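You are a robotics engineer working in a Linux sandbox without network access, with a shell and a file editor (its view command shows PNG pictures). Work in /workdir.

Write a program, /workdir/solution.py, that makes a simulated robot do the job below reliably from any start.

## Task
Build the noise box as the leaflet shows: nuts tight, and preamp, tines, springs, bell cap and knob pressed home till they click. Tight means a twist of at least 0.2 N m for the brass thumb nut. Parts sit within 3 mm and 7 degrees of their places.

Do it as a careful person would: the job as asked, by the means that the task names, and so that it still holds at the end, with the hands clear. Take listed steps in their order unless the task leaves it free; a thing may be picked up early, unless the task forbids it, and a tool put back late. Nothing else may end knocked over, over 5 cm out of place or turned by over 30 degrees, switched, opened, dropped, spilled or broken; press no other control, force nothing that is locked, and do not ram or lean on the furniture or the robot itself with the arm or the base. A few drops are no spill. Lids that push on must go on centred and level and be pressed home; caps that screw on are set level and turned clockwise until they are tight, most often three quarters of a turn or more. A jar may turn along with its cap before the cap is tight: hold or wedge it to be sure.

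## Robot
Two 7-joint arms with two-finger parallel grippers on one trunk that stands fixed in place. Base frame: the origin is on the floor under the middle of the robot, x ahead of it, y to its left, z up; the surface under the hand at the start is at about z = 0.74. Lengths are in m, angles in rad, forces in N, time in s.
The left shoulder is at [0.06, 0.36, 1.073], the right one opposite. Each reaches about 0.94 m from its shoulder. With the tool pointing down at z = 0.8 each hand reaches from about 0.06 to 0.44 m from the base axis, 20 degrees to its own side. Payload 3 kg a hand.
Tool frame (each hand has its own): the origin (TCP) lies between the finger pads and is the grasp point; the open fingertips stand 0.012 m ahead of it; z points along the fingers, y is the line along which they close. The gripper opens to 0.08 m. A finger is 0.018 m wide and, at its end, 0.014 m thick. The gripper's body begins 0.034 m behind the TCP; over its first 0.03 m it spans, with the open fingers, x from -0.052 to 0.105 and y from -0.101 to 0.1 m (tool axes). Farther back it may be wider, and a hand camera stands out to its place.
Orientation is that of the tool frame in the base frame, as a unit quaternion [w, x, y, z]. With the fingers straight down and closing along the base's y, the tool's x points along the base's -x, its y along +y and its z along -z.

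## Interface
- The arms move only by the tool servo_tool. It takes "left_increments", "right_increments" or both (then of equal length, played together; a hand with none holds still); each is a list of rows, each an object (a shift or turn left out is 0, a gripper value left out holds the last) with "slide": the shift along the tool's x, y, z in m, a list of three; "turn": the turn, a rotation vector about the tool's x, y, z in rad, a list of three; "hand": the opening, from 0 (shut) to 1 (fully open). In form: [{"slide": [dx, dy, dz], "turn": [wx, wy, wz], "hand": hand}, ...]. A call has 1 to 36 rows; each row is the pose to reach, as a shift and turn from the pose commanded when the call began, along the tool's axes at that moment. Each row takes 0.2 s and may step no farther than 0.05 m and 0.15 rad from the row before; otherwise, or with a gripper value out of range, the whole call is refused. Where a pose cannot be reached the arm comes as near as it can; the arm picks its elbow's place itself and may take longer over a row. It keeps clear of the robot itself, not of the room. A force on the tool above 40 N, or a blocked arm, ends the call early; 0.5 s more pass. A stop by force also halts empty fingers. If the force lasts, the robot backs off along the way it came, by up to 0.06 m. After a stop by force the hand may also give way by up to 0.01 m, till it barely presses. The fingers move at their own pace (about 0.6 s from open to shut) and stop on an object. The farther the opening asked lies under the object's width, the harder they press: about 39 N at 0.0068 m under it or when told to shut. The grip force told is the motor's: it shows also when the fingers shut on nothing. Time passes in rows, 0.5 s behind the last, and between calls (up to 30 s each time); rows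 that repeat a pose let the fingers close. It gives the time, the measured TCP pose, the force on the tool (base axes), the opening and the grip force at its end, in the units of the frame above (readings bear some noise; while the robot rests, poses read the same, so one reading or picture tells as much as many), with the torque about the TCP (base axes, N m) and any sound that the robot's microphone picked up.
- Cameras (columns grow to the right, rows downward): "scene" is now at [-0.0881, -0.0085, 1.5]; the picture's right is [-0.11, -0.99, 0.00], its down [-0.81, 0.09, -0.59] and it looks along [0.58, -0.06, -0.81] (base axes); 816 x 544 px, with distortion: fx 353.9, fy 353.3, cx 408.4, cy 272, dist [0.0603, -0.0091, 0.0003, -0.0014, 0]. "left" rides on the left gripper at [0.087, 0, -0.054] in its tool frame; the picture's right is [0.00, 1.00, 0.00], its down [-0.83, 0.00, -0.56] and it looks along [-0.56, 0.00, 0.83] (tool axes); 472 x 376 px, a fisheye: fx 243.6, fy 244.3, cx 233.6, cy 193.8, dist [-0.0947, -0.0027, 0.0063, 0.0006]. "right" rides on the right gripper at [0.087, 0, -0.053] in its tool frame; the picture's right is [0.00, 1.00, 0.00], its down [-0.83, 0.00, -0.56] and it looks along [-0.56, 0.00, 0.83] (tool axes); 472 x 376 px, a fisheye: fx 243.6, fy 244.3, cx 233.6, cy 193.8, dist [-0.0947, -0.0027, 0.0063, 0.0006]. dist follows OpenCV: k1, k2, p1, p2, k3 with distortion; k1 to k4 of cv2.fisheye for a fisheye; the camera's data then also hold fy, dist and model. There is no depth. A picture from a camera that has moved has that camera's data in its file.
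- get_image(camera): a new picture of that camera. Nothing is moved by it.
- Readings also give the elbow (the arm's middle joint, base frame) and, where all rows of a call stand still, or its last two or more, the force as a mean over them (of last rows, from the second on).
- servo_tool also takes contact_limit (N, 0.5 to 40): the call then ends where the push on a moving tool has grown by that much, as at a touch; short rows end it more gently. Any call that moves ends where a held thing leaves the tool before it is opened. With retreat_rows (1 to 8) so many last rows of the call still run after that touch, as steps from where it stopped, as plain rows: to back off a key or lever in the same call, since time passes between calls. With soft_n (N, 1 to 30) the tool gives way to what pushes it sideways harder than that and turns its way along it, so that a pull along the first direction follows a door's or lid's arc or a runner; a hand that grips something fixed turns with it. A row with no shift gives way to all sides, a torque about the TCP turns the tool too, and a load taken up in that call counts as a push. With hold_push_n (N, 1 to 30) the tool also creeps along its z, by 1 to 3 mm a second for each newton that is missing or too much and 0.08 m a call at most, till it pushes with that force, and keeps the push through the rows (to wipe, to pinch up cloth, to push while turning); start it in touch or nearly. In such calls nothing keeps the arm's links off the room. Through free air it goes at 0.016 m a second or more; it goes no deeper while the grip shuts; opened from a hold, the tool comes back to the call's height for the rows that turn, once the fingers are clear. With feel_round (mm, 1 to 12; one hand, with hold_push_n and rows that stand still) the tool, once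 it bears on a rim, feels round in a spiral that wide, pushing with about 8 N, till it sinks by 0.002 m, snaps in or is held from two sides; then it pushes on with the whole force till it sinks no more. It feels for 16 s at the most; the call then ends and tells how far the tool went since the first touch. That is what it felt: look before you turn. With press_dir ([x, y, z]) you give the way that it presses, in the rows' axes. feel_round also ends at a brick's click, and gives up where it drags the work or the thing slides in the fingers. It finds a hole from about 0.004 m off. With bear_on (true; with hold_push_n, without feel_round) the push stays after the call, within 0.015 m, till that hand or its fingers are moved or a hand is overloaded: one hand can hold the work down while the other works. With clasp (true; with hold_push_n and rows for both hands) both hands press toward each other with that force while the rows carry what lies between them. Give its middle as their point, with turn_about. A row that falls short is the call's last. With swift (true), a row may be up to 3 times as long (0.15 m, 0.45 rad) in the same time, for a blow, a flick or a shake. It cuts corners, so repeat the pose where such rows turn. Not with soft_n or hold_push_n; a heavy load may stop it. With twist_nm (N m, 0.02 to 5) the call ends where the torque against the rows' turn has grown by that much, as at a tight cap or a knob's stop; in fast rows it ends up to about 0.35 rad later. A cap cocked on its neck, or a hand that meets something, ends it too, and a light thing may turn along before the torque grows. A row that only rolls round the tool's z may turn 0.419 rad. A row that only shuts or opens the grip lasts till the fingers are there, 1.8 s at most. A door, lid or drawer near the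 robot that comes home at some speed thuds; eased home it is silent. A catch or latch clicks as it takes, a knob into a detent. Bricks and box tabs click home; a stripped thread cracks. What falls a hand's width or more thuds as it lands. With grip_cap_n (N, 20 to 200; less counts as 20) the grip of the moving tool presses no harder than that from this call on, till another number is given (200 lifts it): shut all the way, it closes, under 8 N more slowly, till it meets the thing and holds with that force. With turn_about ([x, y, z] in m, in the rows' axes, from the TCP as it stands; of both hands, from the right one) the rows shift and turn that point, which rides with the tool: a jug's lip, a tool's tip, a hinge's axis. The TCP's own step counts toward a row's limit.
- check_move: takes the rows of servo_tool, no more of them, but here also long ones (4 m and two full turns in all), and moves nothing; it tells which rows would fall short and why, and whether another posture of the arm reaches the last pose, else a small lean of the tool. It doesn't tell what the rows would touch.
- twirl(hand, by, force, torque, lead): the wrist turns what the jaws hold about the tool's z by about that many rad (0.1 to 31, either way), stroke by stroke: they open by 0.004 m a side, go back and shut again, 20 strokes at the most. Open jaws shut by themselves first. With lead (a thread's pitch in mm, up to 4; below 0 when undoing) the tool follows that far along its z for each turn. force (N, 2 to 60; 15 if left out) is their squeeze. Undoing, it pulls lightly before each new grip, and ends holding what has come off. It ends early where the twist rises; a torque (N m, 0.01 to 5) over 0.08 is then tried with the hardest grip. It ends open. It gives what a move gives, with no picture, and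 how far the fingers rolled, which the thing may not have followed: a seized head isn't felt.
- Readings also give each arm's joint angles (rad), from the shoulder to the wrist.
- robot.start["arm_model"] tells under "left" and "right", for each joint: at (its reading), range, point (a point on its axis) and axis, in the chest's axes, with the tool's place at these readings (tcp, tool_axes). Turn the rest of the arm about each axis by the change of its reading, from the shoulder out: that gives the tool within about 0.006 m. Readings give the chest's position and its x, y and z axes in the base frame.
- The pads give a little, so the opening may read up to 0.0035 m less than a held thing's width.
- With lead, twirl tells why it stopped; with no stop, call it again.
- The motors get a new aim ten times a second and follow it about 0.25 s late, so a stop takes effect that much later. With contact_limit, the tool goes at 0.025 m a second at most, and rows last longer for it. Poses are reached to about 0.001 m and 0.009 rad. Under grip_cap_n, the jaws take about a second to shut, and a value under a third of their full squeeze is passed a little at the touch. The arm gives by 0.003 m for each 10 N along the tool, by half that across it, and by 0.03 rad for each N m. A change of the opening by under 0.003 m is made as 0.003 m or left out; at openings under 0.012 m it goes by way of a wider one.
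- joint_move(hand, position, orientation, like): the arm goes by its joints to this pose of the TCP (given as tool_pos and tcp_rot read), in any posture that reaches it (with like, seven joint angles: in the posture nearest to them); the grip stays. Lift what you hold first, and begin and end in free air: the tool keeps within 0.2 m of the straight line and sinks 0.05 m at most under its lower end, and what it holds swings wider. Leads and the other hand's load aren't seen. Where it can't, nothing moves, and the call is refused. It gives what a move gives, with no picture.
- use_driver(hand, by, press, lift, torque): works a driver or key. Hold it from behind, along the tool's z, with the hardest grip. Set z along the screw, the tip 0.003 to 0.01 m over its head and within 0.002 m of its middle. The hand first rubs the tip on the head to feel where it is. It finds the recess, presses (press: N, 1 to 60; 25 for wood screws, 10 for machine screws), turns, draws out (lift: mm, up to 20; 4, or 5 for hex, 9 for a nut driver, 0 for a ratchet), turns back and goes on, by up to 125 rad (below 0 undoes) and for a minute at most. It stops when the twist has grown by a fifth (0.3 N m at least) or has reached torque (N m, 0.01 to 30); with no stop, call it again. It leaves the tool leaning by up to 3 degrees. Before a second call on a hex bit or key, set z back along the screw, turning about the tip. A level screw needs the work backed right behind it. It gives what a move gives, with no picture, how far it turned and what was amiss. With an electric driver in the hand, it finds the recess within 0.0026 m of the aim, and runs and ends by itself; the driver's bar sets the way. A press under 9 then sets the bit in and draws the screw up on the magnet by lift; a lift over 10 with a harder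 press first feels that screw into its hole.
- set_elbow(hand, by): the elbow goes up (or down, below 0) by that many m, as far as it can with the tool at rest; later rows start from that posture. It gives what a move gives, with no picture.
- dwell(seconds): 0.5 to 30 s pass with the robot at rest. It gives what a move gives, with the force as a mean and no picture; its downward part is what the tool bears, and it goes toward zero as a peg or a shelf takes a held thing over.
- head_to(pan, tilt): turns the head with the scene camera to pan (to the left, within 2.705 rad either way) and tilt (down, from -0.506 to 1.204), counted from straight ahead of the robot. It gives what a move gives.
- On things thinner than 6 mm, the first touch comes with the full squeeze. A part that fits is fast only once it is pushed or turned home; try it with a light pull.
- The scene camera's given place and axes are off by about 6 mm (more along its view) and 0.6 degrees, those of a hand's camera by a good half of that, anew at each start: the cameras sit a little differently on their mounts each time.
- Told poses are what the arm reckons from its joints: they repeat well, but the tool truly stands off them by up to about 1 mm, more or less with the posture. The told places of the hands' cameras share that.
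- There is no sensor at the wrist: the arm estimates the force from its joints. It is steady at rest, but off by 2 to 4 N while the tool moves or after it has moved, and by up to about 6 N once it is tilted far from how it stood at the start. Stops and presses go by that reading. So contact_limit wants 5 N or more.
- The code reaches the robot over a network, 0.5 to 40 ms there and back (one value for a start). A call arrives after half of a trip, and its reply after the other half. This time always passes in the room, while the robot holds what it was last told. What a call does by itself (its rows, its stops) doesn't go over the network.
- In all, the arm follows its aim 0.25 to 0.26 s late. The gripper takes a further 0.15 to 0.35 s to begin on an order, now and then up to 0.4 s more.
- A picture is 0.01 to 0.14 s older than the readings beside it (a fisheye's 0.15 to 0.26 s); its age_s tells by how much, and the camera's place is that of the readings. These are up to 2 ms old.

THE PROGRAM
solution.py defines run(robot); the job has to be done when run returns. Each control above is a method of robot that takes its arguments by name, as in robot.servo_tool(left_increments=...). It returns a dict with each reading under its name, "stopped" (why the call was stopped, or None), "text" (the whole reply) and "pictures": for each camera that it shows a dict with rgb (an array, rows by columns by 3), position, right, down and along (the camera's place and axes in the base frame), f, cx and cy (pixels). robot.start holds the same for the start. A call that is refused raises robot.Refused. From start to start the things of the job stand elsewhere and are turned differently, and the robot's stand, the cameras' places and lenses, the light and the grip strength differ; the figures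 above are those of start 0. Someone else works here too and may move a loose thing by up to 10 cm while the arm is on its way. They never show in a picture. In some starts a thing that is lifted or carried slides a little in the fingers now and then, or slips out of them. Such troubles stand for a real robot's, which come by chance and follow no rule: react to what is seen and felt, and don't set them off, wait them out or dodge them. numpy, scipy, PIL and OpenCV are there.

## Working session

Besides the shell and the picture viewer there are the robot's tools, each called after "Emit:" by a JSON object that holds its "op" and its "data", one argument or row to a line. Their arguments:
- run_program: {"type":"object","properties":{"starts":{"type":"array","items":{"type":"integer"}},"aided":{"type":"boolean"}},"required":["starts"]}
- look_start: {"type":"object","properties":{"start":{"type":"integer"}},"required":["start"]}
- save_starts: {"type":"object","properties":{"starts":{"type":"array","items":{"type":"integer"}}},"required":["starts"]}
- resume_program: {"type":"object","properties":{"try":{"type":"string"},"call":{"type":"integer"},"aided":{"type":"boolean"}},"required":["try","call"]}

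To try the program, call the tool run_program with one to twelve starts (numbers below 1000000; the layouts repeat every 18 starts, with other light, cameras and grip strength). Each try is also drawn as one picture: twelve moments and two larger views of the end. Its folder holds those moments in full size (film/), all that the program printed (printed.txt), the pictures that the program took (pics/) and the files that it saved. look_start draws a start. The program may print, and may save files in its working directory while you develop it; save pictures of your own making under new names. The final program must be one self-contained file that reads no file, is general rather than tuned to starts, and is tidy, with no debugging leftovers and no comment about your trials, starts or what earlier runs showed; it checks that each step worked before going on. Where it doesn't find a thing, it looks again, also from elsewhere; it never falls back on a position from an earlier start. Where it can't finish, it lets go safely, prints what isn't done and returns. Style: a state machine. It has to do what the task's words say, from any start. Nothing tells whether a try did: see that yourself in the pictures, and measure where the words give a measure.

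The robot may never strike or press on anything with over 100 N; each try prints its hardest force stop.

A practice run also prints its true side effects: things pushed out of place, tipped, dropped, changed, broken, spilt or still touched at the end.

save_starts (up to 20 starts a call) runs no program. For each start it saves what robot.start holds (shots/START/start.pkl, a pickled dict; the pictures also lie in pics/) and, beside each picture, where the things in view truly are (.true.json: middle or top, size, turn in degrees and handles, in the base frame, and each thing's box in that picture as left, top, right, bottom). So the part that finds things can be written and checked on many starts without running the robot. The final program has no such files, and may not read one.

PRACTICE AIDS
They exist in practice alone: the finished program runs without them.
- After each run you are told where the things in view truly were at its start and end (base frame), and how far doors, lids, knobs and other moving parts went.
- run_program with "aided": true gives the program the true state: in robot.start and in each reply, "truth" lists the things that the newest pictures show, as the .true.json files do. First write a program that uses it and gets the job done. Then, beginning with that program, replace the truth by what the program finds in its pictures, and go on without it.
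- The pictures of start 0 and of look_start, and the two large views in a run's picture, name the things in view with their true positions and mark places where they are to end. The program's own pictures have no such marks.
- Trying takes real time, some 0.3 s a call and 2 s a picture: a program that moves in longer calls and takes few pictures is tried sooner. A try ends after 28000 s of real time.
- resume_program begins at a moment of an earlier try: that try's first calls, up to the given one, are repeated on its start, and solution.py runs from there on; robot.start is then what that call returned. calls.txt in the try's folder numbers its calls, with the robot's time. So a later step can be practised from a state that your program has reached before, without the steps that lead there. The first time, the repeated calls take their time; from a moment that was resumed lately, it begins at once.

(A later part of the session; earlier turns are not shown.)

```bash
cd /workdir; cat dev/src/55_survey.py dev/src/60_arm.py
```

```text
# ---------------------------------------------------------------------------------------- world

SURE, PLAUSIBLE, IN_SIGHT = 1.6, 1.15, 0.4


class Chart:
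    """Views laid onto the table round a frame, to spot things by their colours."""

    CELL = 2.5 * MM

    def __init__(self, views, frame, x, y, ground=None):
        across, away = np.meshgrid(np.arange(*x, self.CELL), np.arange(*y, self.CELL))
        self.points, self.views, self.sheets = apply(frame, np.dstack([across, away, 0 * away])), views, {}
        if ground is not None:
            self.points[..., 2] -= ground.above(self.points, 0)

    def lay(self, height):
        """Each view with its pixels and their weights, at that height over the chart."""
        if height not in self.sheets:
            points, self.sheets[height] = self.points + height * Z, []
            for view in self.views:
                pixels, eye = view.project(points).astype(np.float32), place(view.pose)
                weight = sample(view.mask, pixels) * (eye[2] - points[..., 2]) ** 5 / gap(points, eye) ** 7
                self.sheets[height].append((view, pixels, weight.astype(np.float32)))
        return self.sheets[height]

    def likeness(self, paint, height, known=()):
        """A paint's likeness, averaged over the views, leaving out the known bodies."""
        total, weights = 0.0, 1e-3
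        for view, pixels, weight in self.lay(height):
            match = likeness(view.image, paint)
            for body in known:
                tips = body.shape.tips - body.shape.centre
                outline = view.project(apply(body.frame, tips + 2.5 * MM * unit(tips)))
                cv2.fillConvexPoly(match, cv2.convexHull(outline.round().astype(np.int32)), 0)
            total, weights = total + weight * sample(match, pixels), weights + weight
        return total / weights

    def spot(self, kind, signs, known, count):
        """Where signs of a kind show most strongly."""
        seeds = []
        for *paints, height in signs:
            strength = 1.0
            for paint in paints:
                match = self.likeness(paint, height * MM, known)
                narrow, wide = (cv2.GaussianBlur(match, (0, 0), k * kind.size * MM / self.CELL) for k in (0.28, 0.8))
                patch = cv2.morphologyEx(narrow, cv2.MORPH_TOPHAT, np.ones((1, kind.size + 16), np.uint8))
                strength = strength * np.minimum(narrow - wide, patch).clip(0) ** (1 / len(paints))
            for rank in range(count):
                if strength.max() > 0.03:
                    peak = self.points[np.unravel_index(strength.argmax(), strength.shape)]
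                    seeds.append((rank, peak + kind.height * MM * Z))
                    strength[gap(self.points, peak) < kind.size * MM] = 0
        return [seed for _, seed in sorted(seeds, key=lambda pair: pair[0])]

    def mat(self):
        """The pose of the mat, x to the right and y away, or None if too little of it shows."""
        blue = cv2.morphologyEx((self.likeness("mat", 0.0) > 0.4).astype(np.uint8), cv2.MORPH_OPEN, np.ones((7, 7)))
        _, labels, stats, _ = cv2.connectedComponentsWithStats(blue)
        patches = 1 + np.flatnonzero(stats[1:, cv2.CC_STAT_AREA] * self.CELL ** 2 > 0.01)
        points = self.points[np.isin(labels, patches)]
        if len(points) * self.CELL ** 2 < 0.08:
            return None
        middle, (length, width), angle = cv2.minAreaRect(points[:, :2].astype(np.float32))
        angle = (angle + 90 * (width > length)) % 180 - 180
        return shift([*middle, points[0, 2]]) @ turn(Z, angle * DEG) if max(length, width) > 0.7 else None


def best_views(point, views, bodies, count=3):
    """The views that show a point from nearby and with nothing in between."""
    clear = [view for view in views if view.shows(point[None])[0]
             and not any(hidden(point[None], place(view.pose), body, 0)[0] for body in bodies)]
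    return sorted(clear, key=lambda view: gap(place(view.pose), point))[:count]


class Finder:
    """Finds how a thing of some kind lies on the ground."""

    def __init__(self, kind, ground, views, others=()):
        self.kind, self.shape, self.ground, self.views, self.others = kind, kind.shape, ground, views, others

    def footing(self, poses):
        """How high each pose floats over where it would rest, and whether the ground is flat there."""
        tips = apply(poses, self.shape.tips)
        clearance = self.ground.above(tips, 0)
        low, high = MM * np.multiply.outer(self.kind.raised, tilt(poses) < 45 * DEG)
        lowest = clearance.min(-1)
        flat = np.ptp(tips[..., 2] - self.ground.above(tips, 4), axis=-1) + np.ptp(tips[..., 2] - clearance, axis=-1)
        return lowest - np.clip(lowest, low, high), (flat < 2 * MM) & (high == low)

    def oddness(self, poses):
        afloat, flat = self.footing(poses)
        slant = np.abs((tilt(poses) + math.pi / 4) % (math.pi / 2) - math.pi / 4) * flat
        return (0.4 * np.clip((np.abs(afloat) - MM) / (8 * MM), 0, 1) + 0.3 * np.minimum(slant / (15 * DEG), 1)
                + 0.1 * (tilt(poses) > 125 * DEG))

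    def guesses(self, seed, scatter, count=1000):
        """Random poses on the ground with the sign near the seed: level, leaning or tumbled."""
        way = DICE.integers(0, 9 if self.kind.tumbles else 4, count) // 2
        lean = np.select([way == 0, way == 1, way == 4], [0, self.kind.lean * DEG * DICE.random(count), math.pi],
                         math.pi / 2 + DICE.normal(0, 8 * DEG, count))
        first, second = DICE.uniform(0, math.tau, (2, count))
        second = np.where(way > 1, second - second % (math.pi / 2), second)
        poses = shift(seed + DICE.normal(0, scatter, (count, 3))) @ turn(Z, first) @ turn(X, lean) @ turn(Z, second)
        poses = poses @ along(Z, -self.kind.height * MM)
        return along(Z, -self.footing(poses)[0]) @ poses

    def likely_poses(self, seed):
        width = 2.0 * MM + 0.05 * self.shape.radius
        spin = width / self.shape.radius / DEG
        sway = min(spin, self.kind.lean + 90 * self.kind.tumbles)
        freedom = leeway([width / MM, width / MM, min(width / MM, 2.5)], [sway, sway, spin]) * 0.8
        return climb(self.shape, self.guesses(seed, 1.2 * width), self.views, width, freedom,
                     shift(self.shape.centre), self.oddness)[:2]

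    def locate(self, seed, hints=()):
        """The likeliest body with its sign near the seed, and how convincing it is."""
        best, merit = None, -np.inf
        for _ in range(3):
            poses = [*self.likely_poses(seed), *hints]
            if self.kind.twin is not None:
                poses += [guess @ self.kind.twin for guess in poses]
            best, merit = max([(best, merit)] + [self.judge(guess) for guess in poses], key=lambda pair: pair[1])
            if not 0.9 < merit < SURE:
                break
            seed, hints = place(best.pose @ along(Z, self.kind.height * MM)), ()
        if self.kind.lettering and upright_print(best, self.views, *self.kind.lettering) < 0:
            best.pose = best.pose @ self.kind.twin
        return best, merit

    def judge(self, guess):
        """Fits a body closely, level if it may well stand so, and tells how convincing it is."""
        free = self.fit(guess, leeway(3, 5))
        if tilt(free[0].pose) > 40 * DEG or self.kind is BOARD:
            return free
        level = shift(free[0].centre) @ turn(Z, heading(free[0].pose)) @ shift(-self.shape.centre)
        level = self.fit(along(Z, -self.footing(level)[0]) @ level, leeway([3, 3, 0.5], [0.1, 0.1, 5]))
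        return level if level[1] + 0.12 > free[1] or tilt(free[0].pose) < 3 * DEG else free

    def fit(self, guess, spread):
        body = Body(self.shape, guess, self.kind)
        share, poses = refine(body, self.views, spread, others=self.others), body.pose[None]
        return body, share + (resemblance(self.shape.sketch(), poses, self.views, 1.5 * MM) - self.oddness(poses))[0]


class World:
    """What is known of the bench and of the things on it."""

    def __init__(self, mat):
        self.mat, self.bench = mat, Terrain.bench(mat, explored=False)
        self.case, self.leaflet = Body(CASE.shape, mat, CASE), None
        self.clutter, self.loose, self.fitted = [], [], []

    @property
    def assembly(self):
        return [self.case, *self.fitted]

    @property
    def host(self):
        """The part of the box that shows best."""
        return next((body for body in self.fitted if body.kind is BOARD), self.case)

    @property
    def bodies(self):
        return self.assembly + self.loose

    def bodies_but(self, body):
        return [other for other in self.bodies if other is not body]

    def ground(self):
        """What loose things may lie on."""
        return self.bench.plus(apply(body.pose, body.shape.cloud) for body in self.assembly)

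    def terrain(self, without=None):
        """All that is in the way."""
        bodies = [body for body in [self.leaflet, *self.bodies] if body not in (None, without)]
        return self.bench.plus([apply(body.pose, body.shape.cloud) for body in bodies] + self.clutter)

    def chart(self, views, ground=None):
        return Chart(views, self.mat, (-0.58, 0.58), (-0.188, 0.29), ground)

    def find_box(self, views, count=2500):
        """Finds the box anew, wherever it stands on the mat."""
        host = self.host
        spots = apply(self.mat, DICE.uniform([-0.25, -0.12, 0], [0.25, 0.12, 0], (count, 3)))
        spots[:, 2] = host.pose[2, 3]
        poses = shift(spots) @ turn(Z, heading(host.pose) + DICE.uniform(-30, 30, count) * DEG)
        for width in (12, 4):
            freedom = leeway([width, width, 2], [0, 0, width / 3])
            poses = climb(host.shape, poses, views, width * MM, freedom, np.eye(4))
        self.move_box(shift([*poses[0, :2, 3], host.pose[2, 3]]) @ turn(Z, heading(poses[0])))

    def move_box(self, host_pose):
        change = host_pose @ inverse(self.host.pose)
        for body in self.assembly:
            body.pose = change @ body.pose

    def explore(self, views):
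        """Measures the mat, the leaflet, the loose things and the rack and battens."""
        level = along(Z, self.case.pose[2, 3] - self.mat[2, 3]) @ self.mat
        seen = Chart(views, level, (-0.5, 0.5), (-0.24, 0.24)).mat()
        mat = Body(MAT, level if seen is None else seen)
        refine(mat, views, leeway([5, 5, 0.1], [0.02, 0.02, 1]), others=[self.case], reaches=(4, 3, 2, 1.5))
        self.mat, self.bench = mat.pose, Terrain.bench(mat.pose, explored=True)
        self.find_leaflet(views)
        self.find(LOOSE, views, self.bench, [self.case])
        chart = Chart(views, self.mat, (-0.395, 0.395), (-0.155, 0.155))
        wood = (chart.likeness("wood", 12 * MM, self.bodies) > 0.3).astype(np.uint8)
        points = chart.points[cv2.morphologyEx(wood, cv2.MORPH_OPEN, np.ones((2, 2))) > 0]
        self.clutter.append(points + 18 * MM * Z)

    def find_leaflet(self, views):
        lean, count, found = turn(X, 60 * DEG), 1500, []
        views = best_views(place(self.mat @ along(Y, 0.22)), views, [], 4)
        for _ in range(4):
            feet = DICE.uniform([-0.12, 0.2, -MAT_THICKNESS], [0.12, 0.38, -MAT_THICKNESS], (count, 3))
            poses = self.mat @ shift(feet) @ turn(Z, DICE.uniform(-25, 25, count) * DEG) @ lean
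            found.append(climb(LEAFLET, poses, views, 9 * MM, leeway([14, 8, 0], [0, 0, 2.5]), inverse(lean))[0])
        merits = resemblance(LEAFLET, np.array(found), views, 4 * MM)
        self.leaflet = Body(LEAFLET, found[merits.argmax()])

    def track(self, views, carried=()):
        """Follows the box, which may slide, with all that it bears; returns the share that was found."""
        host, others = self.host, [*self.bodies_but(self.host), *carried]

        def fit(guess):
            seen, spread = Body(host.shape, guess), leeway([4, 4, 0.1], [0.02, 0.02, 2])
            return refine(seen, views, spread, None, others, (7, 5, 3, 2, 1.5, 1.5)), seen.pose

        share, found = fit(host.pose)
        if share < 0.62:
            freedom = leeway([4, 4, 0], [0, 0, 1.7])
            guesses = host.pose @ displacement(2 * freedom * DICE.normal(size=(600, 6)))
            rough = climb(host.shape, guesses, views, 3 * MM, freedom, np.eye(4))[0]
            again, moved = max(map(fit, rough @ along(X, MM * np.arange(-14, 15, 7))), key=lambda pair: pair[0])
            share, found = (again, moved) if again > share + 0.04 else (share, found)
        if share > IN_SIGHT:
            self.move_box(found)
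        if host is not self.case:
            refine(self.case, views, leeway([0.4, 0.4, 0.02], [0.02, 0.02, 0.15]), None, [host, *others], (2, 1.5))
        return share

    def review(self, part, views):
        """Measures a part's neighbours anew, and looks for those that have gone or come."""
        ground = self.ground()
        for body in self.loose[:]:
            near = best_views(body.centre, views, self.bodies_but(body))
            if body is not part and len(near) > 1 and gap(body.centre, part.centre) < 0.1 + body.shape.radius:
                seen, merit = Finder(body.kind, ground, near, self.bodies_but(body)).judge(body.pose)
                if merit > PLAUSIBLE:
                    body.pose = seen.pose
                elif merit < 0.8:
                    self.loose.remove(body)
                    self.find([body.kind], views, ground, self.assembly)

    def lookalikes(self):
        """The fitted parts that a loose one might be taken for."""
        return [body for body in self.fitted if body.kind is not BOARD]

    def footprint(self, board):
        """Room for the battens that the soundboard may have hidden."""
        points = apply(board.pose, board.shape.hull)
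        return points * [1, 1, 0] + (self.mat[2, 3] + 9 * MM) * Z

    def missing(self, kind):
        return kind.count - sum(body.kind is kind for body in self.bodies)

    def find(self, kinds, views, ground, ignored):
        """Adds the missing things of some kinds that the views show, apart from ignored bodies."""
        chart, doubtful = self.chart(views, ground), []

        def accept(body):
            if self.missing(body.kind) and not any(overlap(body, other) for other in self.loose + ignored):
                self.loose.append(body)

        for kind, signs in [(kind, kind.signs) for kind in kinds] + [(kind, [("odd", 10)]) for kind in kinds]:
            known = [self.leaflet, *self.loose, *ignored]
            for seed in chart.spot(kind, signs, known, self.missing(kind) + 5) if self.missing(kind) else ():
                near = best_views(seed, views, self.bodies)
                if near and self.missing(kind):
                    body, merit = Finder(kind, ground, near, self.bodies).locate(seed)
                    if merit > SURE:
                        accept(body)
                    elif merit > PLAUSIBLE:
                        doubtful.append((merit, body))
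        for _, body in sorted(doubtful, key=lambda pair: -pair[0]):
            accept(body)


def overlap(body, other):
    return max(b.shape.depth(apply(inverse(b.pose), apply(a.pose, a.shape.hull))).max()
               for a, b in ((body, other), (other, body))) > 2.4 * MM or gap(body.centre, other.centre) < 12 * MM


def calibrate(case, views):
    """Fits a camera's mount together with the case, taking in one view after the other."""
    for count in range(2, len(views)):
        refine(case, views[:count], leeway([10, 10, 0.1], [0.02, 0.02, 3]), reaches=(9, 6, 4), calibrate=True)
    return refine(case, views, leeway([5, 5, 0.3], [0.02, 0.02, 2]), reaches=(7, 5, 4, 3, 2, 1.5), calibrate=True)


def fit_in_hand(part, view, touching):
    """Measures how a part sits in the fingers: it may have swung, and slid down or, if touching, aside."""
    closing = unit(view.tool[:3, 1] * [1, 1, 0])
    frame = pose(np.stack([np.cross(closing, Z), closing, Z], 1), place(view.tool @ along(Z, 5 * MM)))
    slide, swing = grid(span(-12, 12, 1.5) * MM, span(-16, 16, 2) * DEG)
    poses = frame @ along(X if touching else Z, slide) @ turn(Y, swing) @ inverse(frame) @ part.pose
    moved = Body(part.shape, poses[resemblance(part.shape.sketch(), poses, [view], 1.5 * MM).argmax()])
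    shifts, sway = [2, 1, 0.15] if touching else [0.8, 1, 0.8], 0.3 if tilt(part.pose) < 2 * DEG else 2
    firm = refine(part, [view], leeway(shifts, [0.3, sway, 0.5]), frame, reaches=(5, 4, 3, 2, 1.5, 1.5))
    slipped = refine(moved, [view], leeway(shifts, [0.3, 2, 0.5]), frame, reaches=(4, 3, 2, 1.5, 1.5))
    if slipped > firm + 0.2:
        part.pose = moved.pose
    return firm, slipped


# ----------------------------------------------------------------------------------------- arms

class Arm:
    """One arm: its readings, its camera, and moves that keep clear of the terrain."""

    OPEN, STIFFNESS = 0.08, 2900.0

    def __init__(self, robot, side):
        self.robot, self.side, self.mount = robot, side, Mount()
        self.kinematics = Kinematics(robot.start, side)
        self.outward, self.refused = 1 if side == "left" else -1, []
        self.parking = np.array([0.4 * self.outward, -0.75, 0, 2.2, 0, 1.2, self.kinematics.rest[6]])
        self.other, self.load, self.clicked = None, np.zeros((0, 3)), False
        self.read(robot.start)
        self.last_free = self.q

    def read(self, reply):
        w, x, y, z = reply[f"{self.side}_tcp_rot"]
        self.tool = pose(Rotation.from_quat([x, y, z, w]).as_matrix(), reply[f"{self.side}_tool_pos"])
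        self.q = np.array(reply[f"{self.side}_joint angles"])
        self.force = np.array(reply[f"{self.side}_contact_force"])
        self.opening, self.clock = reply[f"{self.side}_opening"], reply["clock"]
        self.stopped = reply.get("stopped") or ""
        self.clicked |= any(sound in str(reply.get("heard")) for sound in ("snap", "click"))
        self.short = any("out of reach" in key for key in reply)

    def look(self):
        self.read(self.robot.dwell(seconds=0.5))
        picture = self.robot.get_image(camera=self.side)["pictures"][self.side]
        return View(picture, self.mount, self.tool, self.opening)

    def play(self, rows, **options):
        self.read(self.robot.servo_tool(**{f"{self.side}_increments": rows}, **options))

    def slide(self, goal, step=0.04, opening=None, **options):
        """Moves the tool in a straight line; tells whether it got there without a stop."""
        change = inverse(self.tool) @ goal
        slide, twist = place(change), rotation_vector(change[:3, :3])
        count = min(36, max(1, math.ceil(max(gap(slide, 0) / step, gap(twist, 0) / 0.14))))
        hand = {} if opening is None else {"hand": min(1.0, opening / self.OPEN)}
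        self.play([{"slide": (slide * k / count).tolist(), "turn": (twist * k / count).tolist(), **hand}
                   for k in range(1, count + 1)], **options)
        return not self.stopped and not self.short

    def go(self, goal, **options):
        if not self.slide(goal, **options) and (self.stopped or gap(place(self.tool), place(goal)) > 0.005):
            raise Trouble(self.stopped or f"the {self.side} arm falls short")

    def rise(self, height, **options):
        self.go(along(Z, height) @ self.tool, **options)

    def lower(self, height):
        """Sinks slowly by a height or till it touches."""
        if not self.slide(along(Z, -height) @ self.tool, 2 * MM, contact_limit=7) and "as was asked" not in self.stopped:
            raise Trouble(self.stopped or f"the {self.side} arm falls short")

    def press(self, force, **options):
        """Pushes straight down, and takes the push off again."""
        self.play([{"slide": [0, 0, 0]}] * 6, hold_push_n=force, press_dir=(-self.tool[2, :3]).tolist(), **options)
        if self.force[2] > 5:
            self.slide(along(Z, self.force[2] / self.STIFFNESS) @ self.tool, 5 * MM)

    @property
    def rolled(self):
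        return self.kinematics.roll_sense * self.q[6]

    def roll(self, angle, opening, step=0.41, **options):
        """Sets the fingers, then turns the hand about its axis."""
        count = math.ceil(abs(angle) / step)
        turns = [{"turn": [0, 0, angle * (k + 1) / count]} for k in range(count)]
        self.play([{"hand": opening / self.OPEN}] + turns, **options)
        if self.short:
            raise Trouble(f"the {self.side} hand cannot turn that far")

    def grip(self, opening, **options):
        self.play([{"hand": min(1.0, opening / self.OPEN)}], **options)

    def swing(self, q):
        """Goes to a posture by the joints."""
        goal = self.kinematics.forward(q[None])[0][0]
        x, y, z, w = Rotation.from_matrix(goal[:3, :3]).as_quat().tolist()
        try:
            self.read(self.robot.joint_move(hand=self.side, position=place(goal).tolist(),
                                            orientation=[w, x, y, z], like=q.tolist()))
        except self.robot.Refused:
            self.refused.append(q)
            raise
        if self.stopped:
            raise Trouble(self.stopped)
        self.last_free = self.q

    def back_out(self):
        """Gets the hand up from wherever it is stuck."""
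        if not self.slide(along(Z, 0.05) @ self.tool, 0.01) and "blocked" in self.stopped:
            self.swing(self.last_free)

    @property
    def parked(self):
        return np.abs(self.q - self.parking)[:6].max() < 0.35

    def room(self, q, terrain, other):
        """The least gap between the arm's links and the robot or the terrain."""
        balls = self.kinematics.balls(q)
        room = self.kinematics.room(balls, self.other.kinematics.balls(other[None]))
        return np.minimum(room, terrain.under_balls(balls[:, 6:11]).min(1))

    def postures(self, goals, terrain, lift=0.0):
        """The best posture for each goal that also allows a lift, and its cost."""
        kinematics, count = self.kinematics, len(goals)
        seeds = np.vstack([kinematics.seeds(goals, swivel) for swivel in (0.0, 0.8, -0.8)])
        goals = np.tile(goals, (3, 1, 1))
        q, reached = kinematics.solve(goals, seeds)
        high, lifted = kinematics.solve(along(Z, lift) @ goals, q, False, 5)
        room = np.minimum(*(self.room(k, terrain, self.other.parking) for k in (q, high)))
        cost = np.maximum(kinematics.strain(q)[0], kinematics.strain(high)[0])
        cost += 20 * np.maximum(0.03 - room, 0) + 0.04 * np.abs(q - self.q).max(1)
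        cost += 2.5 * np.maximum(-self.outward * goals[:, 1, 3] - 0.15, 0)
        cost += sum(1.5 * (np.abs(q - refused)[:, :6].max(1) < 0.4) for refused in self.refused)
        cost = np.where(reached & lifted & (room > 0), cost, np.inf).reshape(3, count)
        return q.reshape(3, count, 7)[cost.argmin(0), np.arange(count)], cost.min(0) + 0.1 * (not self.other.parked)

    def best_posture(self, goals, costs, terrain, lift=0.0):
        """The cheapest of the goals to reach: its cost, the goal and the posture."""
        keep = np.argsort(costs)[:60]
        q, strain = self.postures(goals[keep], terrain, lift)
        best = np.argmin(costs[keep] + strain)
        return costs[keep][best] + strain[best], goals[keep][best], q[best]

    def way_is_clear(self, postures, terrain, margin):
        path = np.vstack([np.linspace(a, b, 4 + int(np.abs(b - a).max() / 0.06))
                          for a, b in zip(postures, postures[1:])])
        points = apply(self.kinematics.forward(path)[0], np.vstack([HAND_HULL, self.load]))
        room = self.room(path, terrain, self.other.q)
        return terrain.above(points, margin).min() > 0.7 * margin * MM and room.min() > min(room[0], 0) - 0.01

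    def raised(self, q):
        """Heights by which the tool can rise from a posture, with the postures there."""
        heights = np.array([0, 0.03, 0.06, 0.1, 0.14, 0.2])
        goals = along(Z, heights) @ self.kinematics.forward(q[None])[0]
        high, reached = self.kinematics.solve(goals, np.tile(q, (len(heights), 1)), False, 10)
        return [(0.0, q)] + list(zip(heights[1:][reached[1:]], high[1:][reached[1:]]))

    def route(self, q, terrain):
        """The lowest clear way to a posture: the rise at first, postures to pass, and the descent."""
        high = self.kinematics.rest - [0, 0.45, 0, 0.1, 0, -0.1, 0]
        ways = itertools.product(self.raised(self.q), ([], [high], [self.parking]), self.raised(q))
        ways = sorted(ways, key=lambda way: way[0][0] + way[2][0] + 0.25 * len(way[1]))
        for margin, ((rise, first), stations, (descent, last)) in itertools.product((24, 14), ways):
            if self.way_is_clear([first, *stations, last], terrain, margin):
                return rise, [*stations, last], descent
        raise Trouble(f"the {self.side} arm finds no way")

    def travel(self, q, terrain, goal=None):
        """Brings the arm to a posture by a way that is clear, and the tool to the goal under it."""
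        if q is not self.parking:
            self.other.park(terrain)
        rise, postures, descent = self.route(q, terrain)
        if rise:
            self.rise(rise)
        for posture in postures:
            self.swing(posture)
        if descent or goal is not None:
            self.go(along(Z, -descent) @ self.tool if goal is None else goal)

    def park(self, terrain):
        if not self.parked:
            self.travel(self.parking, terrain)
```

```bash
cd /workdir; cat dev/src/70_plan.py
```

```text
# ------------------------------------------------------------------------------------- planning

HOVER, FINGER_GAP, ROUND_THE_NUT = 0.05, 0.011, 0.035


@dataclass
class Grips:
    """Ways to hold a part that differ only by a shift: tool poses in its frame, and their costs."""

    kind: Kind
    tools: np.ndarray
    costs: np.ndarray
    width: float

    def set_down_costs(self):
        return np.array([set_down_pitch(self.kind, held)[1] for held in inverse(self.tools)])


@dataclass
class Grasp:
    """How an arm is to take a part; relay if it has to be set down and taken again."""

    cost: float
    arm: Arm
    tool: np.ndarray
    q: np.ndarray
    width: float
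    relay: bool


@functools.cache
def grips_of(kind):
    families = []
    for hold in kind.holds:
        height, aside = grid(span(hold.low - 8, hold.high + 8, 2), [0, -3.5, 3.5, -6.5, 6.5, -9, 9])
        line = MM * np.outer(np.arange(hold.low + 0.5, hold.high), Z)
        hand = PALM + finger_solids((hold.width + 5) * MM, (hold.width + 5) * MM)
        near = kind.shape.hull[np.abs(kind.shape.hull[:, 0]) < 0.07]
        for frame, pitch in itertools.product(hold.frames, range(-hold.sway, min(hold.sway + 1, 180), 10)):
            tools = shift(MM * np.stack([aside, 0 * aside, height], 1)) @ tool_down(0.0, pitch * DEG)
            x, _, z = np.moveaxis(apply(inverse(tools), line), -1, 0) / MM
            on_pad = (np.abs(x) < 8) & (z > -7) & (z < 11.5)
            length = on_pad.sum(1)
            costs = (0.07 * (min(len(line), 16) - length).clip(0) + 0.02 * np.abs(aside)
                     + 0.03 * np.abs((x * on_pad).sum(1)) / length.clip(1) + 0.003 * np.abs(z.mean(1) - 3))
            tools, costs = frame @ tools[length >= 6], costs[length >= 6]
            points = apply(inverse(tools), near)
            clear = np.max([solid.depth(points).max(1) for solid in hand], 0) < -2 * MM
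            if clear.any():
                families.append(Grips(kind, tools[clear], costs[clear], hold.width * MM))
    return families


def spun(kind, T, step=15):
    """Poses that are as good as the given one."""
    return T @ turn(Z, np.arange(0, 360, step) * DEG) if kind.round else T[None]


def lean_cost(tools):
    return 0.35 * ((math.pi - tilt(tools)) / (30 * DEG)) ** 2


def set_down_pitch(kind, held):
    """The pitch of the tool at which a held part is best let go on flat ground, and its cost."""
    pitches = np.arange(-55, 56, 2.5) * DEG
    tools = tool_down(0.0, pitches)
    floor = apply(tools @ held, kind.shape.tips)[..., 2].min(1)
    fingers = apply(tools, MM * np.array([[-9, 0, 12], [9, 0, 12]]))[..., 2].min(1)
    clear = np.minimum(fingers - 2.5 * MM, (tools[:, 2, :3] @ PALM_POINTS.T).min(1) - 5 * MM) > floor
    lean = tilt(tools @ held) / DEG
    costs = np.select([lean <= kind.tipping, np.abs(lean - 92) < 20], [lean / 50, 6 + np.abs(lean - 90) / 40], 10 + lean / 50)
    costs = np.where(clear, costs + 0.5 * lean_cost(tools), np.inf)
    return pitches[costs.argmin()], costs.min()


def plan_grasp(part, seat, arms, world):
    """The best way to take a part so that it can go to its seat, or be set down on the way."""
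    kind, terrain, start = part.kind, world.terrain(without=part), part.pose
    if kind.round:
        x, y, _ = (Z if tilt(start) > 3 * DEG else world.mat[:3, 0]) @ start[:3, :3]
        start = start @ turn(Z, math.atan2(y, x))
    detour, options = 2.2 if tilt(start) > 30 * DEG else 7.0, []
    for grips, step in itertools.product(grips_of(kind), (15, 3) if kind.round else (360,)):
        starts = spun(kind, start, step)
        starts = starts[tilt(starts @ grips.tools[0]) > 120 * DEG]
        if len(starts):
            bound = grips.costs.min() + lean_cost(starts @ grips.tools[0]).min() + 1.2 * (step == 3)
            direct = lean_cost(seat @ grips.tools[0])
            options += [(bound + direct + 3 * (direct > 0.4), grips, starts, False), (bound + detour, grips, starts, True)]
    best = Grasp(18.0, None, None, None, 0.0, False)
    for bound, grips, starts, relay in sorted(options, key=lambda option: option[0]):
        if bound > best.cost - 0.25:
            break
        spare = best.cost - bound + grips.costs.min() - grips.costs
        if relay:
            afters = [grips.set_down_costs + detour] * len(arms)
            spare = spare - grips.set_down_costs
        takes = reach_costs(starts, grips, spare, arms, terrain)
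        if not relay:
            spare = np.where(np.min([costs.min(1) for costs, _ in takes], 0) < np.inf, spare, 0)
            afters = [costs.min(1) + 3 * (lean_cost(seat @ grips.tools) > 0.4)
                      for costs, _ in reach_costs(spun(kind, seat, 20), grips, spare, arms, terrain)]
        for arm, (costs, q), after in zip(arms, takes, afters):
            costs = costs + (grips.costs + after)[:, None]
            grip, spin = np.unravel_index(costs.argmin(), costs.shape)
            if costs.min() < best.cost:
                best = Grasp(costs.min(), arm, starts[spin] @ grips.tools[grip], q[spin], grips.width, relay)
    return best if best.arm else None


def reach_costs(poses, grips, spare, arms, terrain):
    """For each arm, the cost of the grips with some to spare at every pose, and a posture for each pose."""
    tools, costs = poses @ grips.tools[:, None], np.full((len(spare), len(poses)), np.inf)
    wanted = tools[spare > 0].reshape(-1, 4, 4)
    costs[spare > 0] = (terrain.crowding(wanted, grips.width, grips.width + FINGER_GAP)
                        + lean_cost(wanted)).reshape(-1, len(poses))
    free = np.flatnonzero(costs.min(0) < np.inf)
    results = []
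    for arm in arms:
        q, strain = np.zeros((len(poses), 7)), np.full(len(poses), np.inf)
        if len(free):
            q[free], strain[free] = arm.postures(tools[costs[:, free].argmin(0), free], terrain, HOVER)
        results.append((costs + strain, q))
    return results


def plan_set_down(kind, held, width, arm, world):
    """A tool pose and posture that put a held part on an open patch of the mat."""
    terrain = world.terrain()
    x, y = grid(span(-0.34, 0.34, 0.03), span(-0.11, 0.11, 0.03))
    spots = apply(world.mat, np.stack([x, y, 0 * x], 1))
    costs = 0.7 * gap(spots, place(arm.tool)) + sum(
        penalty * (terrain.above(spots, margin) < -MM) for margin, penalty in ((24, 9), (40, 1), (56, 0.5), (80, 0.3)))
    spots, costs = spots[np.argsort(costs)[:40]], np.sort(costs)[:40]
    tools = tool_down(np.arange(12) * 30 * DEG, set_down_pitch(kind, held)[0])
    tips = apply(tools @ held, kind.shape.tips)
    foot = tips.mean(1) * [1, 1, 0] + np.outer(tips[..., 2].min(1), Z)
    tools = (shift(spots[:, None] - foot) @ tools).reshape(-1, 4, 4)
    costs = np.repeat(costs, 12) + terrain.crowding(tools, width, width + FINGER_GAP)
    costs += 9 * (terrain.above(apply(tools @ held, kind.shape.tips), 10).min(1) < -MM)
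    if tilt(tools[0] @ held) > 60 * DEG:
        costs += righting_costs(tools @ held @ shift(kind.shape.centre), width, (arm, arm.other), terrain)
    return arm.best_posture(tools, costs + DICE.random(len(costs)) / 10, terrain, HOVER)


def righting_costs(frames, width, arms, terrain):
    """How hard it will be to take a part that lies at each frame aslant, so as to stand it up."""
    tools = shift(place(frames) + 10 * MM * Z) @ tool_down(heading(frames @ turn(Y, -90 * DEG)), 50 * DEG)
    strain = np.min([arm.postures(tools, terrain, HOVER)[1] for arm in arms], 0)
    return np.minimum(terrain.crowding(tools, width, width + FINGER_GAP) + strain, 6)


def plan_sweep(nut, arms, world):
    """An arm, its tool pose and posture over a nut, and how far it can turn the nut in one stroke."""
    terrain, options = world.terrain(without=nut), []
    for arm, height in itertools.product(arms, (16, 20)):
        tools = shift([*nut.pose[:2, 3], world.host.pose[2, 3] + height * MM]) @ tool_down(np.arange(12) * 30 * DEG)
        cost, tool, q = arm.best_posture(tools, np.zeros(12), terrain, HOVER)
        sense = arm.kinematics.roll_sense
        wrist = np.arange(arm.kinematics.low[6] + 0.2, arm.kinematics.high[6] - 0.2, 0.1)[::sense]
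        turned = tool @ turn(Z, sense * (wrist - q[6]))
        postures = np.hstack([np.tile(q[:6], (len(wrist), 1)), wrist[:, None]])
        clear = terrain.crowding(turned, 0.025, ROUND_THE_NUT) < np.inf
        clear &= arm.room(postures, terrain, arm.other.parking) > 0
        for is_clear, run in itertools.groupby(range(len(wrist)), clear.__getitem__):
            run = list(run)[1:-1]
            if is_clear and len(run) > 4 and cost < np.inf:
                sweep = min(abs(wrist[run[-1]] - wrist[run[0]]), 4.9)
                options.append((cost + 2 / sweep + 0.1 * height, arm, turned[run[0]], postures[run[0]], sweep))
    if not options:
        raise Trouble("no room to turn the nut")
    return min(options, key=lambda option: option[0])[1:]


def viewpoints(target, radius, terrain, earlier):
    """Tool poses for a close look at a point from a side that earlier views lack, with costs."""
    yaw, pitch, distance = grid(np.arange(12) * 30 * DEG, np.array([-20, 0, 18, 34]) * DEG, [0.16, 0.2, 0.26])
    sight = np.array([-0.5, 0, 0.866])
    tools = shift(target) @ tool_down(yaw, pitch) @ shift(-EYE - np.outer(distance + 0.6 * radius, sight))
    eyes = place(tools @ shift(EYE))
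    costs = 4 * distance + 0.4 * np.abs(pitch - 5 * DEG) + 2.0 * ~terrain.in_sight(eyes, target, radius + 6 * MM)
    for view in earlier:
        apart = np.arccos(np.clip(unit(eyes - target) @ unit(place(view.pose) - target), -1, 1))
        costs += 1.5 * np.maximum(1 - apart / (50 * DEG), 0)
    return tools, np.where(terrain.above(apply(tools, HAND_HULL), 24).min(1) > 0.02, costs, np.inf)


def overhead(point, terrain):
    """Tool poses with the camera at a point and looking nearly straight down, with costs."""
    yaw, pitch, rise = grid(np.array([0, -20, 20, -45, 45, -90, 90, 180]) * DEG, np.array([15, 25, 34]) * DEG,
                            [0, 0.04, 0.08])
    tools = shift(point + np.outer(rise, Z)) @ tool_down(yaw, pitch) @ shift(-EYE)
    costs = 0.2 * np.abs(np.sin(yaw / 2)) + np.abs(pitch - 25 * DEG) + 8 * rise
    return tools, np.where(terrain.above(apply(tools, HAND_HULL), 24).min(1) > 0.02, costs, np.inf)
```

```bash
cd /workdir; cat dev/src/80_build.py
```

```text
# -------------------------------------------------------------------------------- state machine

@dataclass
class Job:
    """One part to fit: where it sits on its host, in millimetres, and how it goes on.

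    It first meets the host entry over its seat, and is in its hole once it is lower than inside.
    """

    kind: Kind
    host: Kind
    seat: tuple
    entry: float
    inside: float
    clicks: bool = False


THREAD = 6.0
JOBS = [Job(BATTERY, CASE, (*BATTERY_FRAME, FLOOR), 5, 2.5),
        Job(PREAMP, CASE, (*PREAMP_FRAME, FLOOR), 5, 4, clicks=True),
        Job(PUCK, CASE, (*PUCK_FRAME, FLOOR), 5, 2.5),
        Job(BOARD, CASE, (0, 0, DECK), 22, 19),
        *[Job(NUT, CASE, (*STUDS[k], DECK + THREAD), 11, 7) for k in (0, 3, 2, 1)],
        *[Job(SPRING, BOARD, (*peg, 2), 9.5, 7, clicks=True) for peg in PEGS],
        *[Job(tine, BOARD, (*hole, 3.5), 14.5, 11, clicks=True) for tine, hole in zip(TINE, HOLES)],
        Job(BELL, BOARD, (*POST, 10), 13, 9),
        Job(KNOB, BOARD, (*SHAFT, 1), 10, 7.5, clicks=True),
        Job(CAP, BOARD, (*POST, 28), 9, 6.5, clicks=True)]


class State(Enum):
    SURVEY = auto()
    FIND_BOX = auto()
    CHOOSE = auto()
    SEARCH = auto()
    LOCATE = auto()
    PICK = auto()
    CARRY = auto()
    SET_DOWN = auto()
    ALIGN = auto()
    INSERT = auto()
    VERIFY = auto()
    TIGHTEN = auto()
    RECOVER = auto()
    FINISH = auto()
    DONE = auto()


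class Builder:
    """The state machine. Each state is the method of its name, which returns the next state."""

    PATIENCE, TIME_LIMIT = 14, 3600
    STATIONS = [(-0.42, -0.11), (-0.42, 0.09), (-0.21, 0.09), (-0.21, -0.11), (0.0, -0.11),
                (0.0, 0.09), (0.21, 0.09), (0.42, 0.09), (0.42, -0.11), (0.21, -0.11)]

    def __init__(self, robot):
        self.robot = robot
        self.arms = left, right = Arm(robot, "left"), Arm(robot, "right")
        left.other, right.other = right, left
        self.arm, self.world, self.jobs = left, None, list(JOBS)
        self.part = self.origin = self.held = self.width = None
        self.surveyed, self.box_lost, self.setbacks, self.misses = False, False, 0, 0
        self.last_seen, self.turned, self.shunned, self.mirages = None, 0.0, [], []

    def run(self):
        state = State.SURVEY
        while state is not State.DONE:
            try:
                state = getattr(self, state.name.lower())()
            except (Trouble, self.robot.Refused) as trouble:
                print(f"{self.job.kind.name}, {state.name.lower()}: {trouble}")
                state, self.setbacks = State.RECOVER, self.setbacks + 1
            late = max(arm.clock for arm in self.arms) > self.TIME_LIMIT
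            if (self.setbacks > self.PATIENCE or late) and state is not State.DONE:
                state = State.FINISH

    @property
    def job(self):
        return self.jobs[0]

    @property
    def seat(self):
        host = next(body for body in self.world.assembly if body.kind is self.job.host)
        return host.pose @ shift(MM * np.array(self.job.seat))

    @property
    def height_left(self):
        """How far the held part is over its seat."""
        return (self.arm.tool @ self.held)[2, 3] - self.seat[2, 3]

    def visit(self, tools, costs, arms=None):
        """Takes a picture from the best of some tool poses, or returns None if none is in reach."""
        terrain = self.world.terrain()
        options = [(*arm.best_posture(tools, costs, terrain), arm) for arm in arms or self.arms]
        cost, _, q, arm = min(options, key=lambda option: option[0])
        if cost == np.inf:
            return None
        self.arm = arm
        arm.travel(q, terrain)
        return arm.look()

    def look_down(self, x, y, arms=None, height=0.28):
        return self.visit(*overhead(place(self.world.mat @ shift([x, y, height])), self.world.terrain()), arms)

    def track(self, view, carried=()):
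        self.box_lost = self.world.track([view], carried) < IN_SIGHT
        if self.box_lost:
            raise Trouble("the box is not where it was")

    def look_closely(self, body, earlier=()):
        """Two more pictures of a body, from different sides."""
        views, terrain = list(earlier), self.world.terrain()
        for _ in range(2):
            views.append(self.visit(*viewpoints(body.centre, body.shape.radius, terrain, views)))
            if views[-1] is None:
                raise Trouble("no way to look at it")
        return views[-2:]

    # ---- finding things

    def survey(self):
        self.world, views = World(self.find_mat()), []
        for arm, stations in zip(self.arms, (self.STATIONS[:5], self.STATIONS[:4:-1])):
            seen = [view for view in (self.look_down(x, y, [arm]) for x, y in stations) if view]
            views += seen + self.calibrate_camera(arm, seen)
        self.world.explore(views)
        self.surveyed, self.setbacks = True, 0
        return State.CHOOSE

    def find_mat(self):
        picture = self.robot.start["pictures"]["scene"]
        for pan, tilt_down in ((0.0, 0.95), (-0.35, 0.95), (0.35, 0.95), (0.0, 0.7), (0.0, 1.15)):
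            level = along(Z, TABLE + MAT_THICKNESS)
            mat = Chart([View(picture, Mount())], level, (0.1, 1.0), (-0.9, 0.7)).mat()
            if mat is not None:
                return mat
            self.robot.head_to(pan=pan, tilt=tilt_down)
            picture = self.robot.get_image(camera="scene")["pictures"]["scene"]
        raise Trouble("the mat is not in sight")

    def calibrate_camera(self, arm, seen):
        """Looks at the case with the hand turned various ways, to learn how the camera sits."""
        case = self.world.case
        self.world.find_box(best_views(place(self.world.mat), seen, [], 2))
        views, over = best_views(case.centre, seen, [], 1), shift(place(case.pose) + 0.165 * Z)
        for yaw, pitch in ((0, 0), (0.7, 0), (1.5, 0), (-0.7, 0), (-1.5, 0), (0, 0.45), (0, -0.25)):
            tools = along(X, 0.12 * pitch) @ over @ tool_down(np.array([yaw]), pitch)
            views.append(self.visit(tools, np.zeros(1), [arm]))
        views = [view for view in views if view]
        for guess in (case.pose, case.pose @ CASE.twin):
            case.pose, arm.mount.offset = guess, np.zeros(6)
            if len(views) > 4 and calibrate(case, views) > 0.55:
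                return views[1:2]
        raise Trouble(f"the {arm.side} camera does not agree with itself")

    def find_box(self):
        """Looks for the box from above after it has been lost from sight."""
        arms = self.arms if self.held is None else [self.arm]
        views = [view for view in (self.look_down(x, 0.0, arms, 0.36) for x in (-0.1, 0.1)) if view]
        if views:
            self.world.find_box(views)
            self.box_lost = self.world.track(views) < IN_SIGHT
        if self.box_lost:
            raise Trouble("the box is not in sight")
        return State.RECOVER

    def choose(self):
        """Picks out the part for the next job: one that lies level and has given no trouble."""
        if not self.jobs:
            return State.FINISH
        parts = [body for body in self.world.loose if body.kind is self.job.kind]
        if not parts:
            return State.SEARCH
        self.part = min(parts, key=lambda body: self.shunned.count(body) + tilt(body.pose) / 2)
        return State.LOCATE

    def search(self):
        """Looks all over the bench for a part, beginning where it was last seen."""
        world, kind, views = self.world, self.job.kind, []
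        stations = self.STATIONS + DICE.uniform(-0.04, 0.04, (len(self.STATIONS), 2))
        if self.last_seen is not None:
            last = apply(inverse(world.mat), self.last_seen[None])[0, :2]
            stations = [last + [0.03, 0], last - [0.05, 0.04], *stations[np.argsort(gap(stations, last))]]
        for x, y in stations:
            view = self.look_down(x, y)
            if view is not None:
                views.append(view)
                world.track([view])
            if len(views) > 1:
                world.find([kind], views[-4:], world.ground(), self.mirages + world.lookalikes())
            if any(body.kind is kind for body in world.loose):
                return State.CHOOSE
        self.mirages, self.setbacks = [], self.setbacks + 3
        raise Trouble("it is nowhere in sight")

    def locate(self):
        """Measures the part from close by, and checks that its neighbours are where they were."""
        world, part, views = self.world, self.part, []
        self.last_seen = part.centre
        for _ in range(2):
            views += self.look_closely(part, views)
            others = [body for body in world.bodies if body is not part]
            finder = Finder(part.kind, world.ground(), views, others)
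            found, merit = finder.locate(place(part.pose @ along(Z, part.kind.height * MM)), [part.pose])
            if not 0.9 < merit < 1.4:
                break
        if merit < PLAUSIBLE:
            world.loose.remove(part)
            self.mirages.append(part)
            world.find([part.kind], views, world.ground(), self.mirages + world.lookalikes())
            raise Trouble("it is not where it was")
        part.pose = found.pose
        world.review(part, views)
        return State.PICK

    # ---- handling things

    def pick(self):
        world, part = self.world, self.part
        self.shunned.append(part)
        grasp = plan_grasp(part, self.seat, self.arms, world)
        if grasp is None:
            raise Trouble("no way to take it")
        arm = self.arm = grasp.arm
        terrain, held = world.terrain(), inverse(grasp.tool) @ part.pose
        if part.kind is BOARD and self.hover_over_seat(held, grasp.width):  # the board will hide the case
            self.track(arm.look())
        self.hover(grasp.tool, grasp.q, terrain, opening=grasp.width + FINGER_GAP)
        level = tilt(part.pose) < DEG
        spread = leeway([1.5, 1.5, 0.15 if level else 0.4], [0.05, 0.05, 0.01 if part.kind.round else 1] if level else 1.5)
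        seen = Body(part.shape, part.pose)
        if refine(seen, [arm.look()], spread, shift(part.centre), world.bodies_but(part), (4, 3, 2, 1.5)) < 0.3:
            raise Trouble("it has moved")
        part.pose = seen.pose
        tool = part.pose @ inverse(held)
        arm.go(along(Z, 0.03) @ tool)
        arm.go(tool, step=5 * MM, contact_limit=9)
        arm.grip(0.0, grip_cap_n=200)
        if not -4.5 * MM < arm.opening - grasp.width < 2 * MM or arm.opening < 2 * MM:
            arm.grip(grasp.width + FINGER_GAP)
            raise Trouble("the fingers missed it")
        self.take(held, grasp.width)
        arm.rise(0.03, step=0.01)
        self.check_hold()
        if part.kind is BOARD:
            world.clutter.append(world.footprint(part))
        self.setbacks += grasp.relay
        return State.SET_DOWN if grasp.relay else State.CARRY

    def hover(self, tool, q, terrain, height=HOVER, opening=None):
        """Brings the tool over a pose that a posture near q reaches."""
        goal = along(Z, height) @ tool
        self.arm.travel(self.arm.kinematics.solve(goal[None], q[None], False, 10)[0][0], terrain)
        if opening is not None:
            self.arm.grip(opening)

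    def take(self, held, width):
        self.world.loose.remove(self.part)
        self.origin, self.held, self.width, self.misses = self.part.pose, held, width, 0
        self.arm.load, self.arm.clicked = apply(held, self.part.shape.tips), False

    def let_go(self):
        """Opens the fingers and draws them clear; the part counts as loose where it was left."""
        self.part.pose = self.arm.tool @ self.held
        self.arm.grip(self.width + FINGER_GAP - 2 * MM)
        self.held, self.arm.load = None, self.arm.load[:0]
        self.world.loose.append(self.part)
        self.arm.rise(HOVER, step=0.012)

    def check_hold(self):
        self.last_seen = place(self.arm.tool)
        if self.arm.opening < max(self.width - 6 * MM, 2 * MM):
            self.held, self.arm.load = None, self.arm.load[:0]
            raise Trouble("it slipped out of the fingers")

    def hover_over_seat(self, held, width):
        """Brings the hand to where a part so held would hang over its seat; tells if it can get there."""
        terrain, tools = self.world.terrain(), spun(self.job.kind, self.seat, 10) @ inverse(held)
        costs = terrain.crowding(tools, width, width + FINGER_GAP - 2 * MM)
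        cost, tool, q = self.arm.best_posture(tools, costs, terrain, HOVER)
        if cost < np.inf:
            self.hover(tool, q, terrain, (self.job.entry + 12) * MM)
        return cost < np.inf

    def carry(self):
        self.check_hold()
        return State.ALIGN if self.hover_over_seat(self.held, self.width) else State.SET_DOWN

    def set_down(self):
        """Puts the part on an open patch, or back on its battens or into its rack."""
        self.check_hold()
        kind, terrain = self.job.kind, self.world.terrain()
        if kind.raised[1]:
            tools = self.origin[None] @ inverse(self.held)
            cost, tool, q = self.arm.best_posture(tools, np.zeros(1), terrain, HOVER)
        else:
            cost, tool, q = plan_set_down(kind, self.held, self.width, self.arm, self.world)
        if cost == np.inf:
            raise Trouble("no place to set it down")
        self.hover(tool, q, terrain, 0.025)
        self.check_hold()
        self.arm.lower(0.027)
        self.let_go()
        return State.LOCATE

    # ---- fitting things

    def sight(self, touching=False):
        """Measures the host, and the part in the fingers, in one picture."""
        arm, view = self.arm, self.arm.look()
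        self.check_hold()
        self.part.pose = arm.tool @ self.held
        if self.job.kind is not BOARD:
            self.track(view, [self.part])
        fit_in_hand(self.part, view, touching)
        self.held = inverse(arm.tool) @ self.part.pose

    def tool_over_seat(self, height):
        seat = self.seat
        if self.job.kind.round:
            seat = seat @ turn(Z, heading(inverse(seat) @ self.arm.tool @ self.held))
        return along(Z, height * MM) @ seat @ inverse(self.held)

    def align(self):
        for _ in range(3):
            self.sight()
            off = gap(place(self.arm.tool @ self.held)[:2], place(self.seat)[:2])
            if off < 1.5 * MM and tilt(self.arm.tool @ self.held) < 2 * DEG:
                break
            self.arm.go(self.tool_over_seat(self.job.entry + 12), step=0.01)
        return State.INSERT

    def insert(self):
        arm, job = self.arm, self.job
        for step in (4 * MM, 2 * MM):
            arm.go(self.tool_over_seat(job.entry + 3), step=step)
        arm.lower(self.height_left + 3 * MM)
        if self.height_left > job.inside * MM and self.misses % 2 and job.kind is not BELL:
            arm.press(10, feel_round=2.5)
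        if self.height_left < job.inside * MM:
            for force in (22, 30, 30) if job.clicks else (14,):
                if not arm.clicked and (job.clicks or self.height_left > 1.5 * MM):
                    arm.press(force)
        self.check_hold()
        if arm.clicked if job.clicks else self.height_left < 2.5 * MM:
            self.let_go()
            return State.VERIFY
        self.misses += 1
        touching = self.height_left > job.inside * MM
        if touching:
            self.held = inverse(arm.tool) @ along(Z, job.entry * MM - self.height_left) @ arm.tool @ self.held
            self.sight(touching=True)
        arm.rise((job.entry + 3) * MM - self.height_left, step=3 * MM)
        if self.misses < 4:
            if not touching:
                self.sight()
            return State.INSERT
        raise Trouble("it does not go in")

    def verify(self):
        """Checks that the part sits in its place now that it is let go."""
        if not self.arm.clicked and not self.sits(0.0):
            raise Trouble("it does not sit in its place")
        self.part.pose = self.seat
        self.world.loose.remove(self.part)
        self.world.fitted.append(self.part)
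        return State.TIGHTEN if self.job.kind is NUT else self.next_job()

    def sits(self, depth):
        """Whether pictures show the part on its seat, or by depth under it."""
        views = [self.arm.look()]
        for _ in range(2):
            self.world.track(views)
            seat = self.seat @ along(Z, -depth)
            body = Body(self.part.shape, seat)
            share = refine(body, views, leeway([0.7, 0.7, 3], [2, 2, 1]), others=self.world.bodies_but(self.part))
            off = inverse(seat) @ body.pose
            if share > 0.4 and gap(place(off), 0) < 2.2 * MM and tilt(off) < 5 * DEG:
                return True
            views = self.look_closely(body)
        return False

    def tighten(self):
        """Runs a nut down its thread with a light grip, and pulls it tight with a firm one."""
        arm, tool, q, sweep = plan_sweep(self.part, self.arms, self.world)
        self.arm, thread = arm, THREAD * math.tau
        self.hover(tool, q, self.world.terrain(), opening=ROUND_THE_NUT)
        self.track(arm.look())
        arm.go(pose(tool[:3, :3], [*self.seat[:2, 3], tool[2, 3]]), step=5 * MM, contact_limit=9)
        start, met, tight = arm.rolled, False, False
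        for _ in range(math.ceil(thread / sweep) + 10):
            firm = met or self.turned > thread - 0.5
            if firm:
                arm.roll(min(sweep, 1.5), 0.0, step=0.1, twist_nm=0.33, grip_cap_n=200)
            else:
                arm.roll(min(sweep, thread - self.turned), 0.0, twist_nm=0.25, grip_cap_n=20)
            if arm.opening < 0.02:
                raise Trouble("the fingers missed the nut")
            self.turned, met = self.turned + arm.rolled - start, "torque grew" in arm.stopped
            tight = firm and met and self.turned > thread - 2
            if tight:
                break
            arm.roll(start - arm.rolled, ROUND_THE_NUT)
        arm.grip(ROUND_THE_NUT)
        arm.rise(HOVER, step=0.012)
        if not tight or not self.sits(THREAD * MM):
            raise Trouble("the nut is not tight")
        self.part.pose = self.seat @ along(Z, -THREAD * MM)
        return self.next_job()

    def next_job(self):
        self.jobs.pop(0)
        self.part = self.last_seen = None
        self.setbacks, self.turned, self.shunned, self.mirages = 0, 0.0, [], []
        return State.CHOOSE

    # ---- getting out of trouble

    def recover(self):
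        if self.held is not None:
            self.check_hold()
        elif self.arm.opening < 0.03:
            self.arm.grip(self.arm.opening + FINGER_GAP)
        if self.arm.tool[2, 3] < TABLE + 0.2:
            self.arm.back_out()
        if not self.surveyed:
            return State.SURVEY
        if self.box_lost:
            return State.FIND_BOX
        if self.held is not None:
            return State.SET_DOWN if self.misses >= 4 and self.job.kind.tipping > 0 else State.CARRY
        return State.TIGHTEN if self.part in self.world.fitted else State.CHOOSE

    def finish(self):
        """Puts down what is still held, takes the hands clear and tells what is not done."""
        steps = [self.set_down] * (self.held is not None)
        steps += [lambda arm=arm: arm.park(self.world.terrain()) for arm in self.arms if self.world]
        for step in steps:
            try:
                step()
            except (Trouble, self.robot.Refused) as trouble:
                print(f"finishing: {trouble}")
        print("Not done: " + ", ".join(job.kind.name for job in self.jobs) if self.jobs else "The noise box is built.")
        return State.DONE


def run(robot):
    Builder(robot).run()
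```

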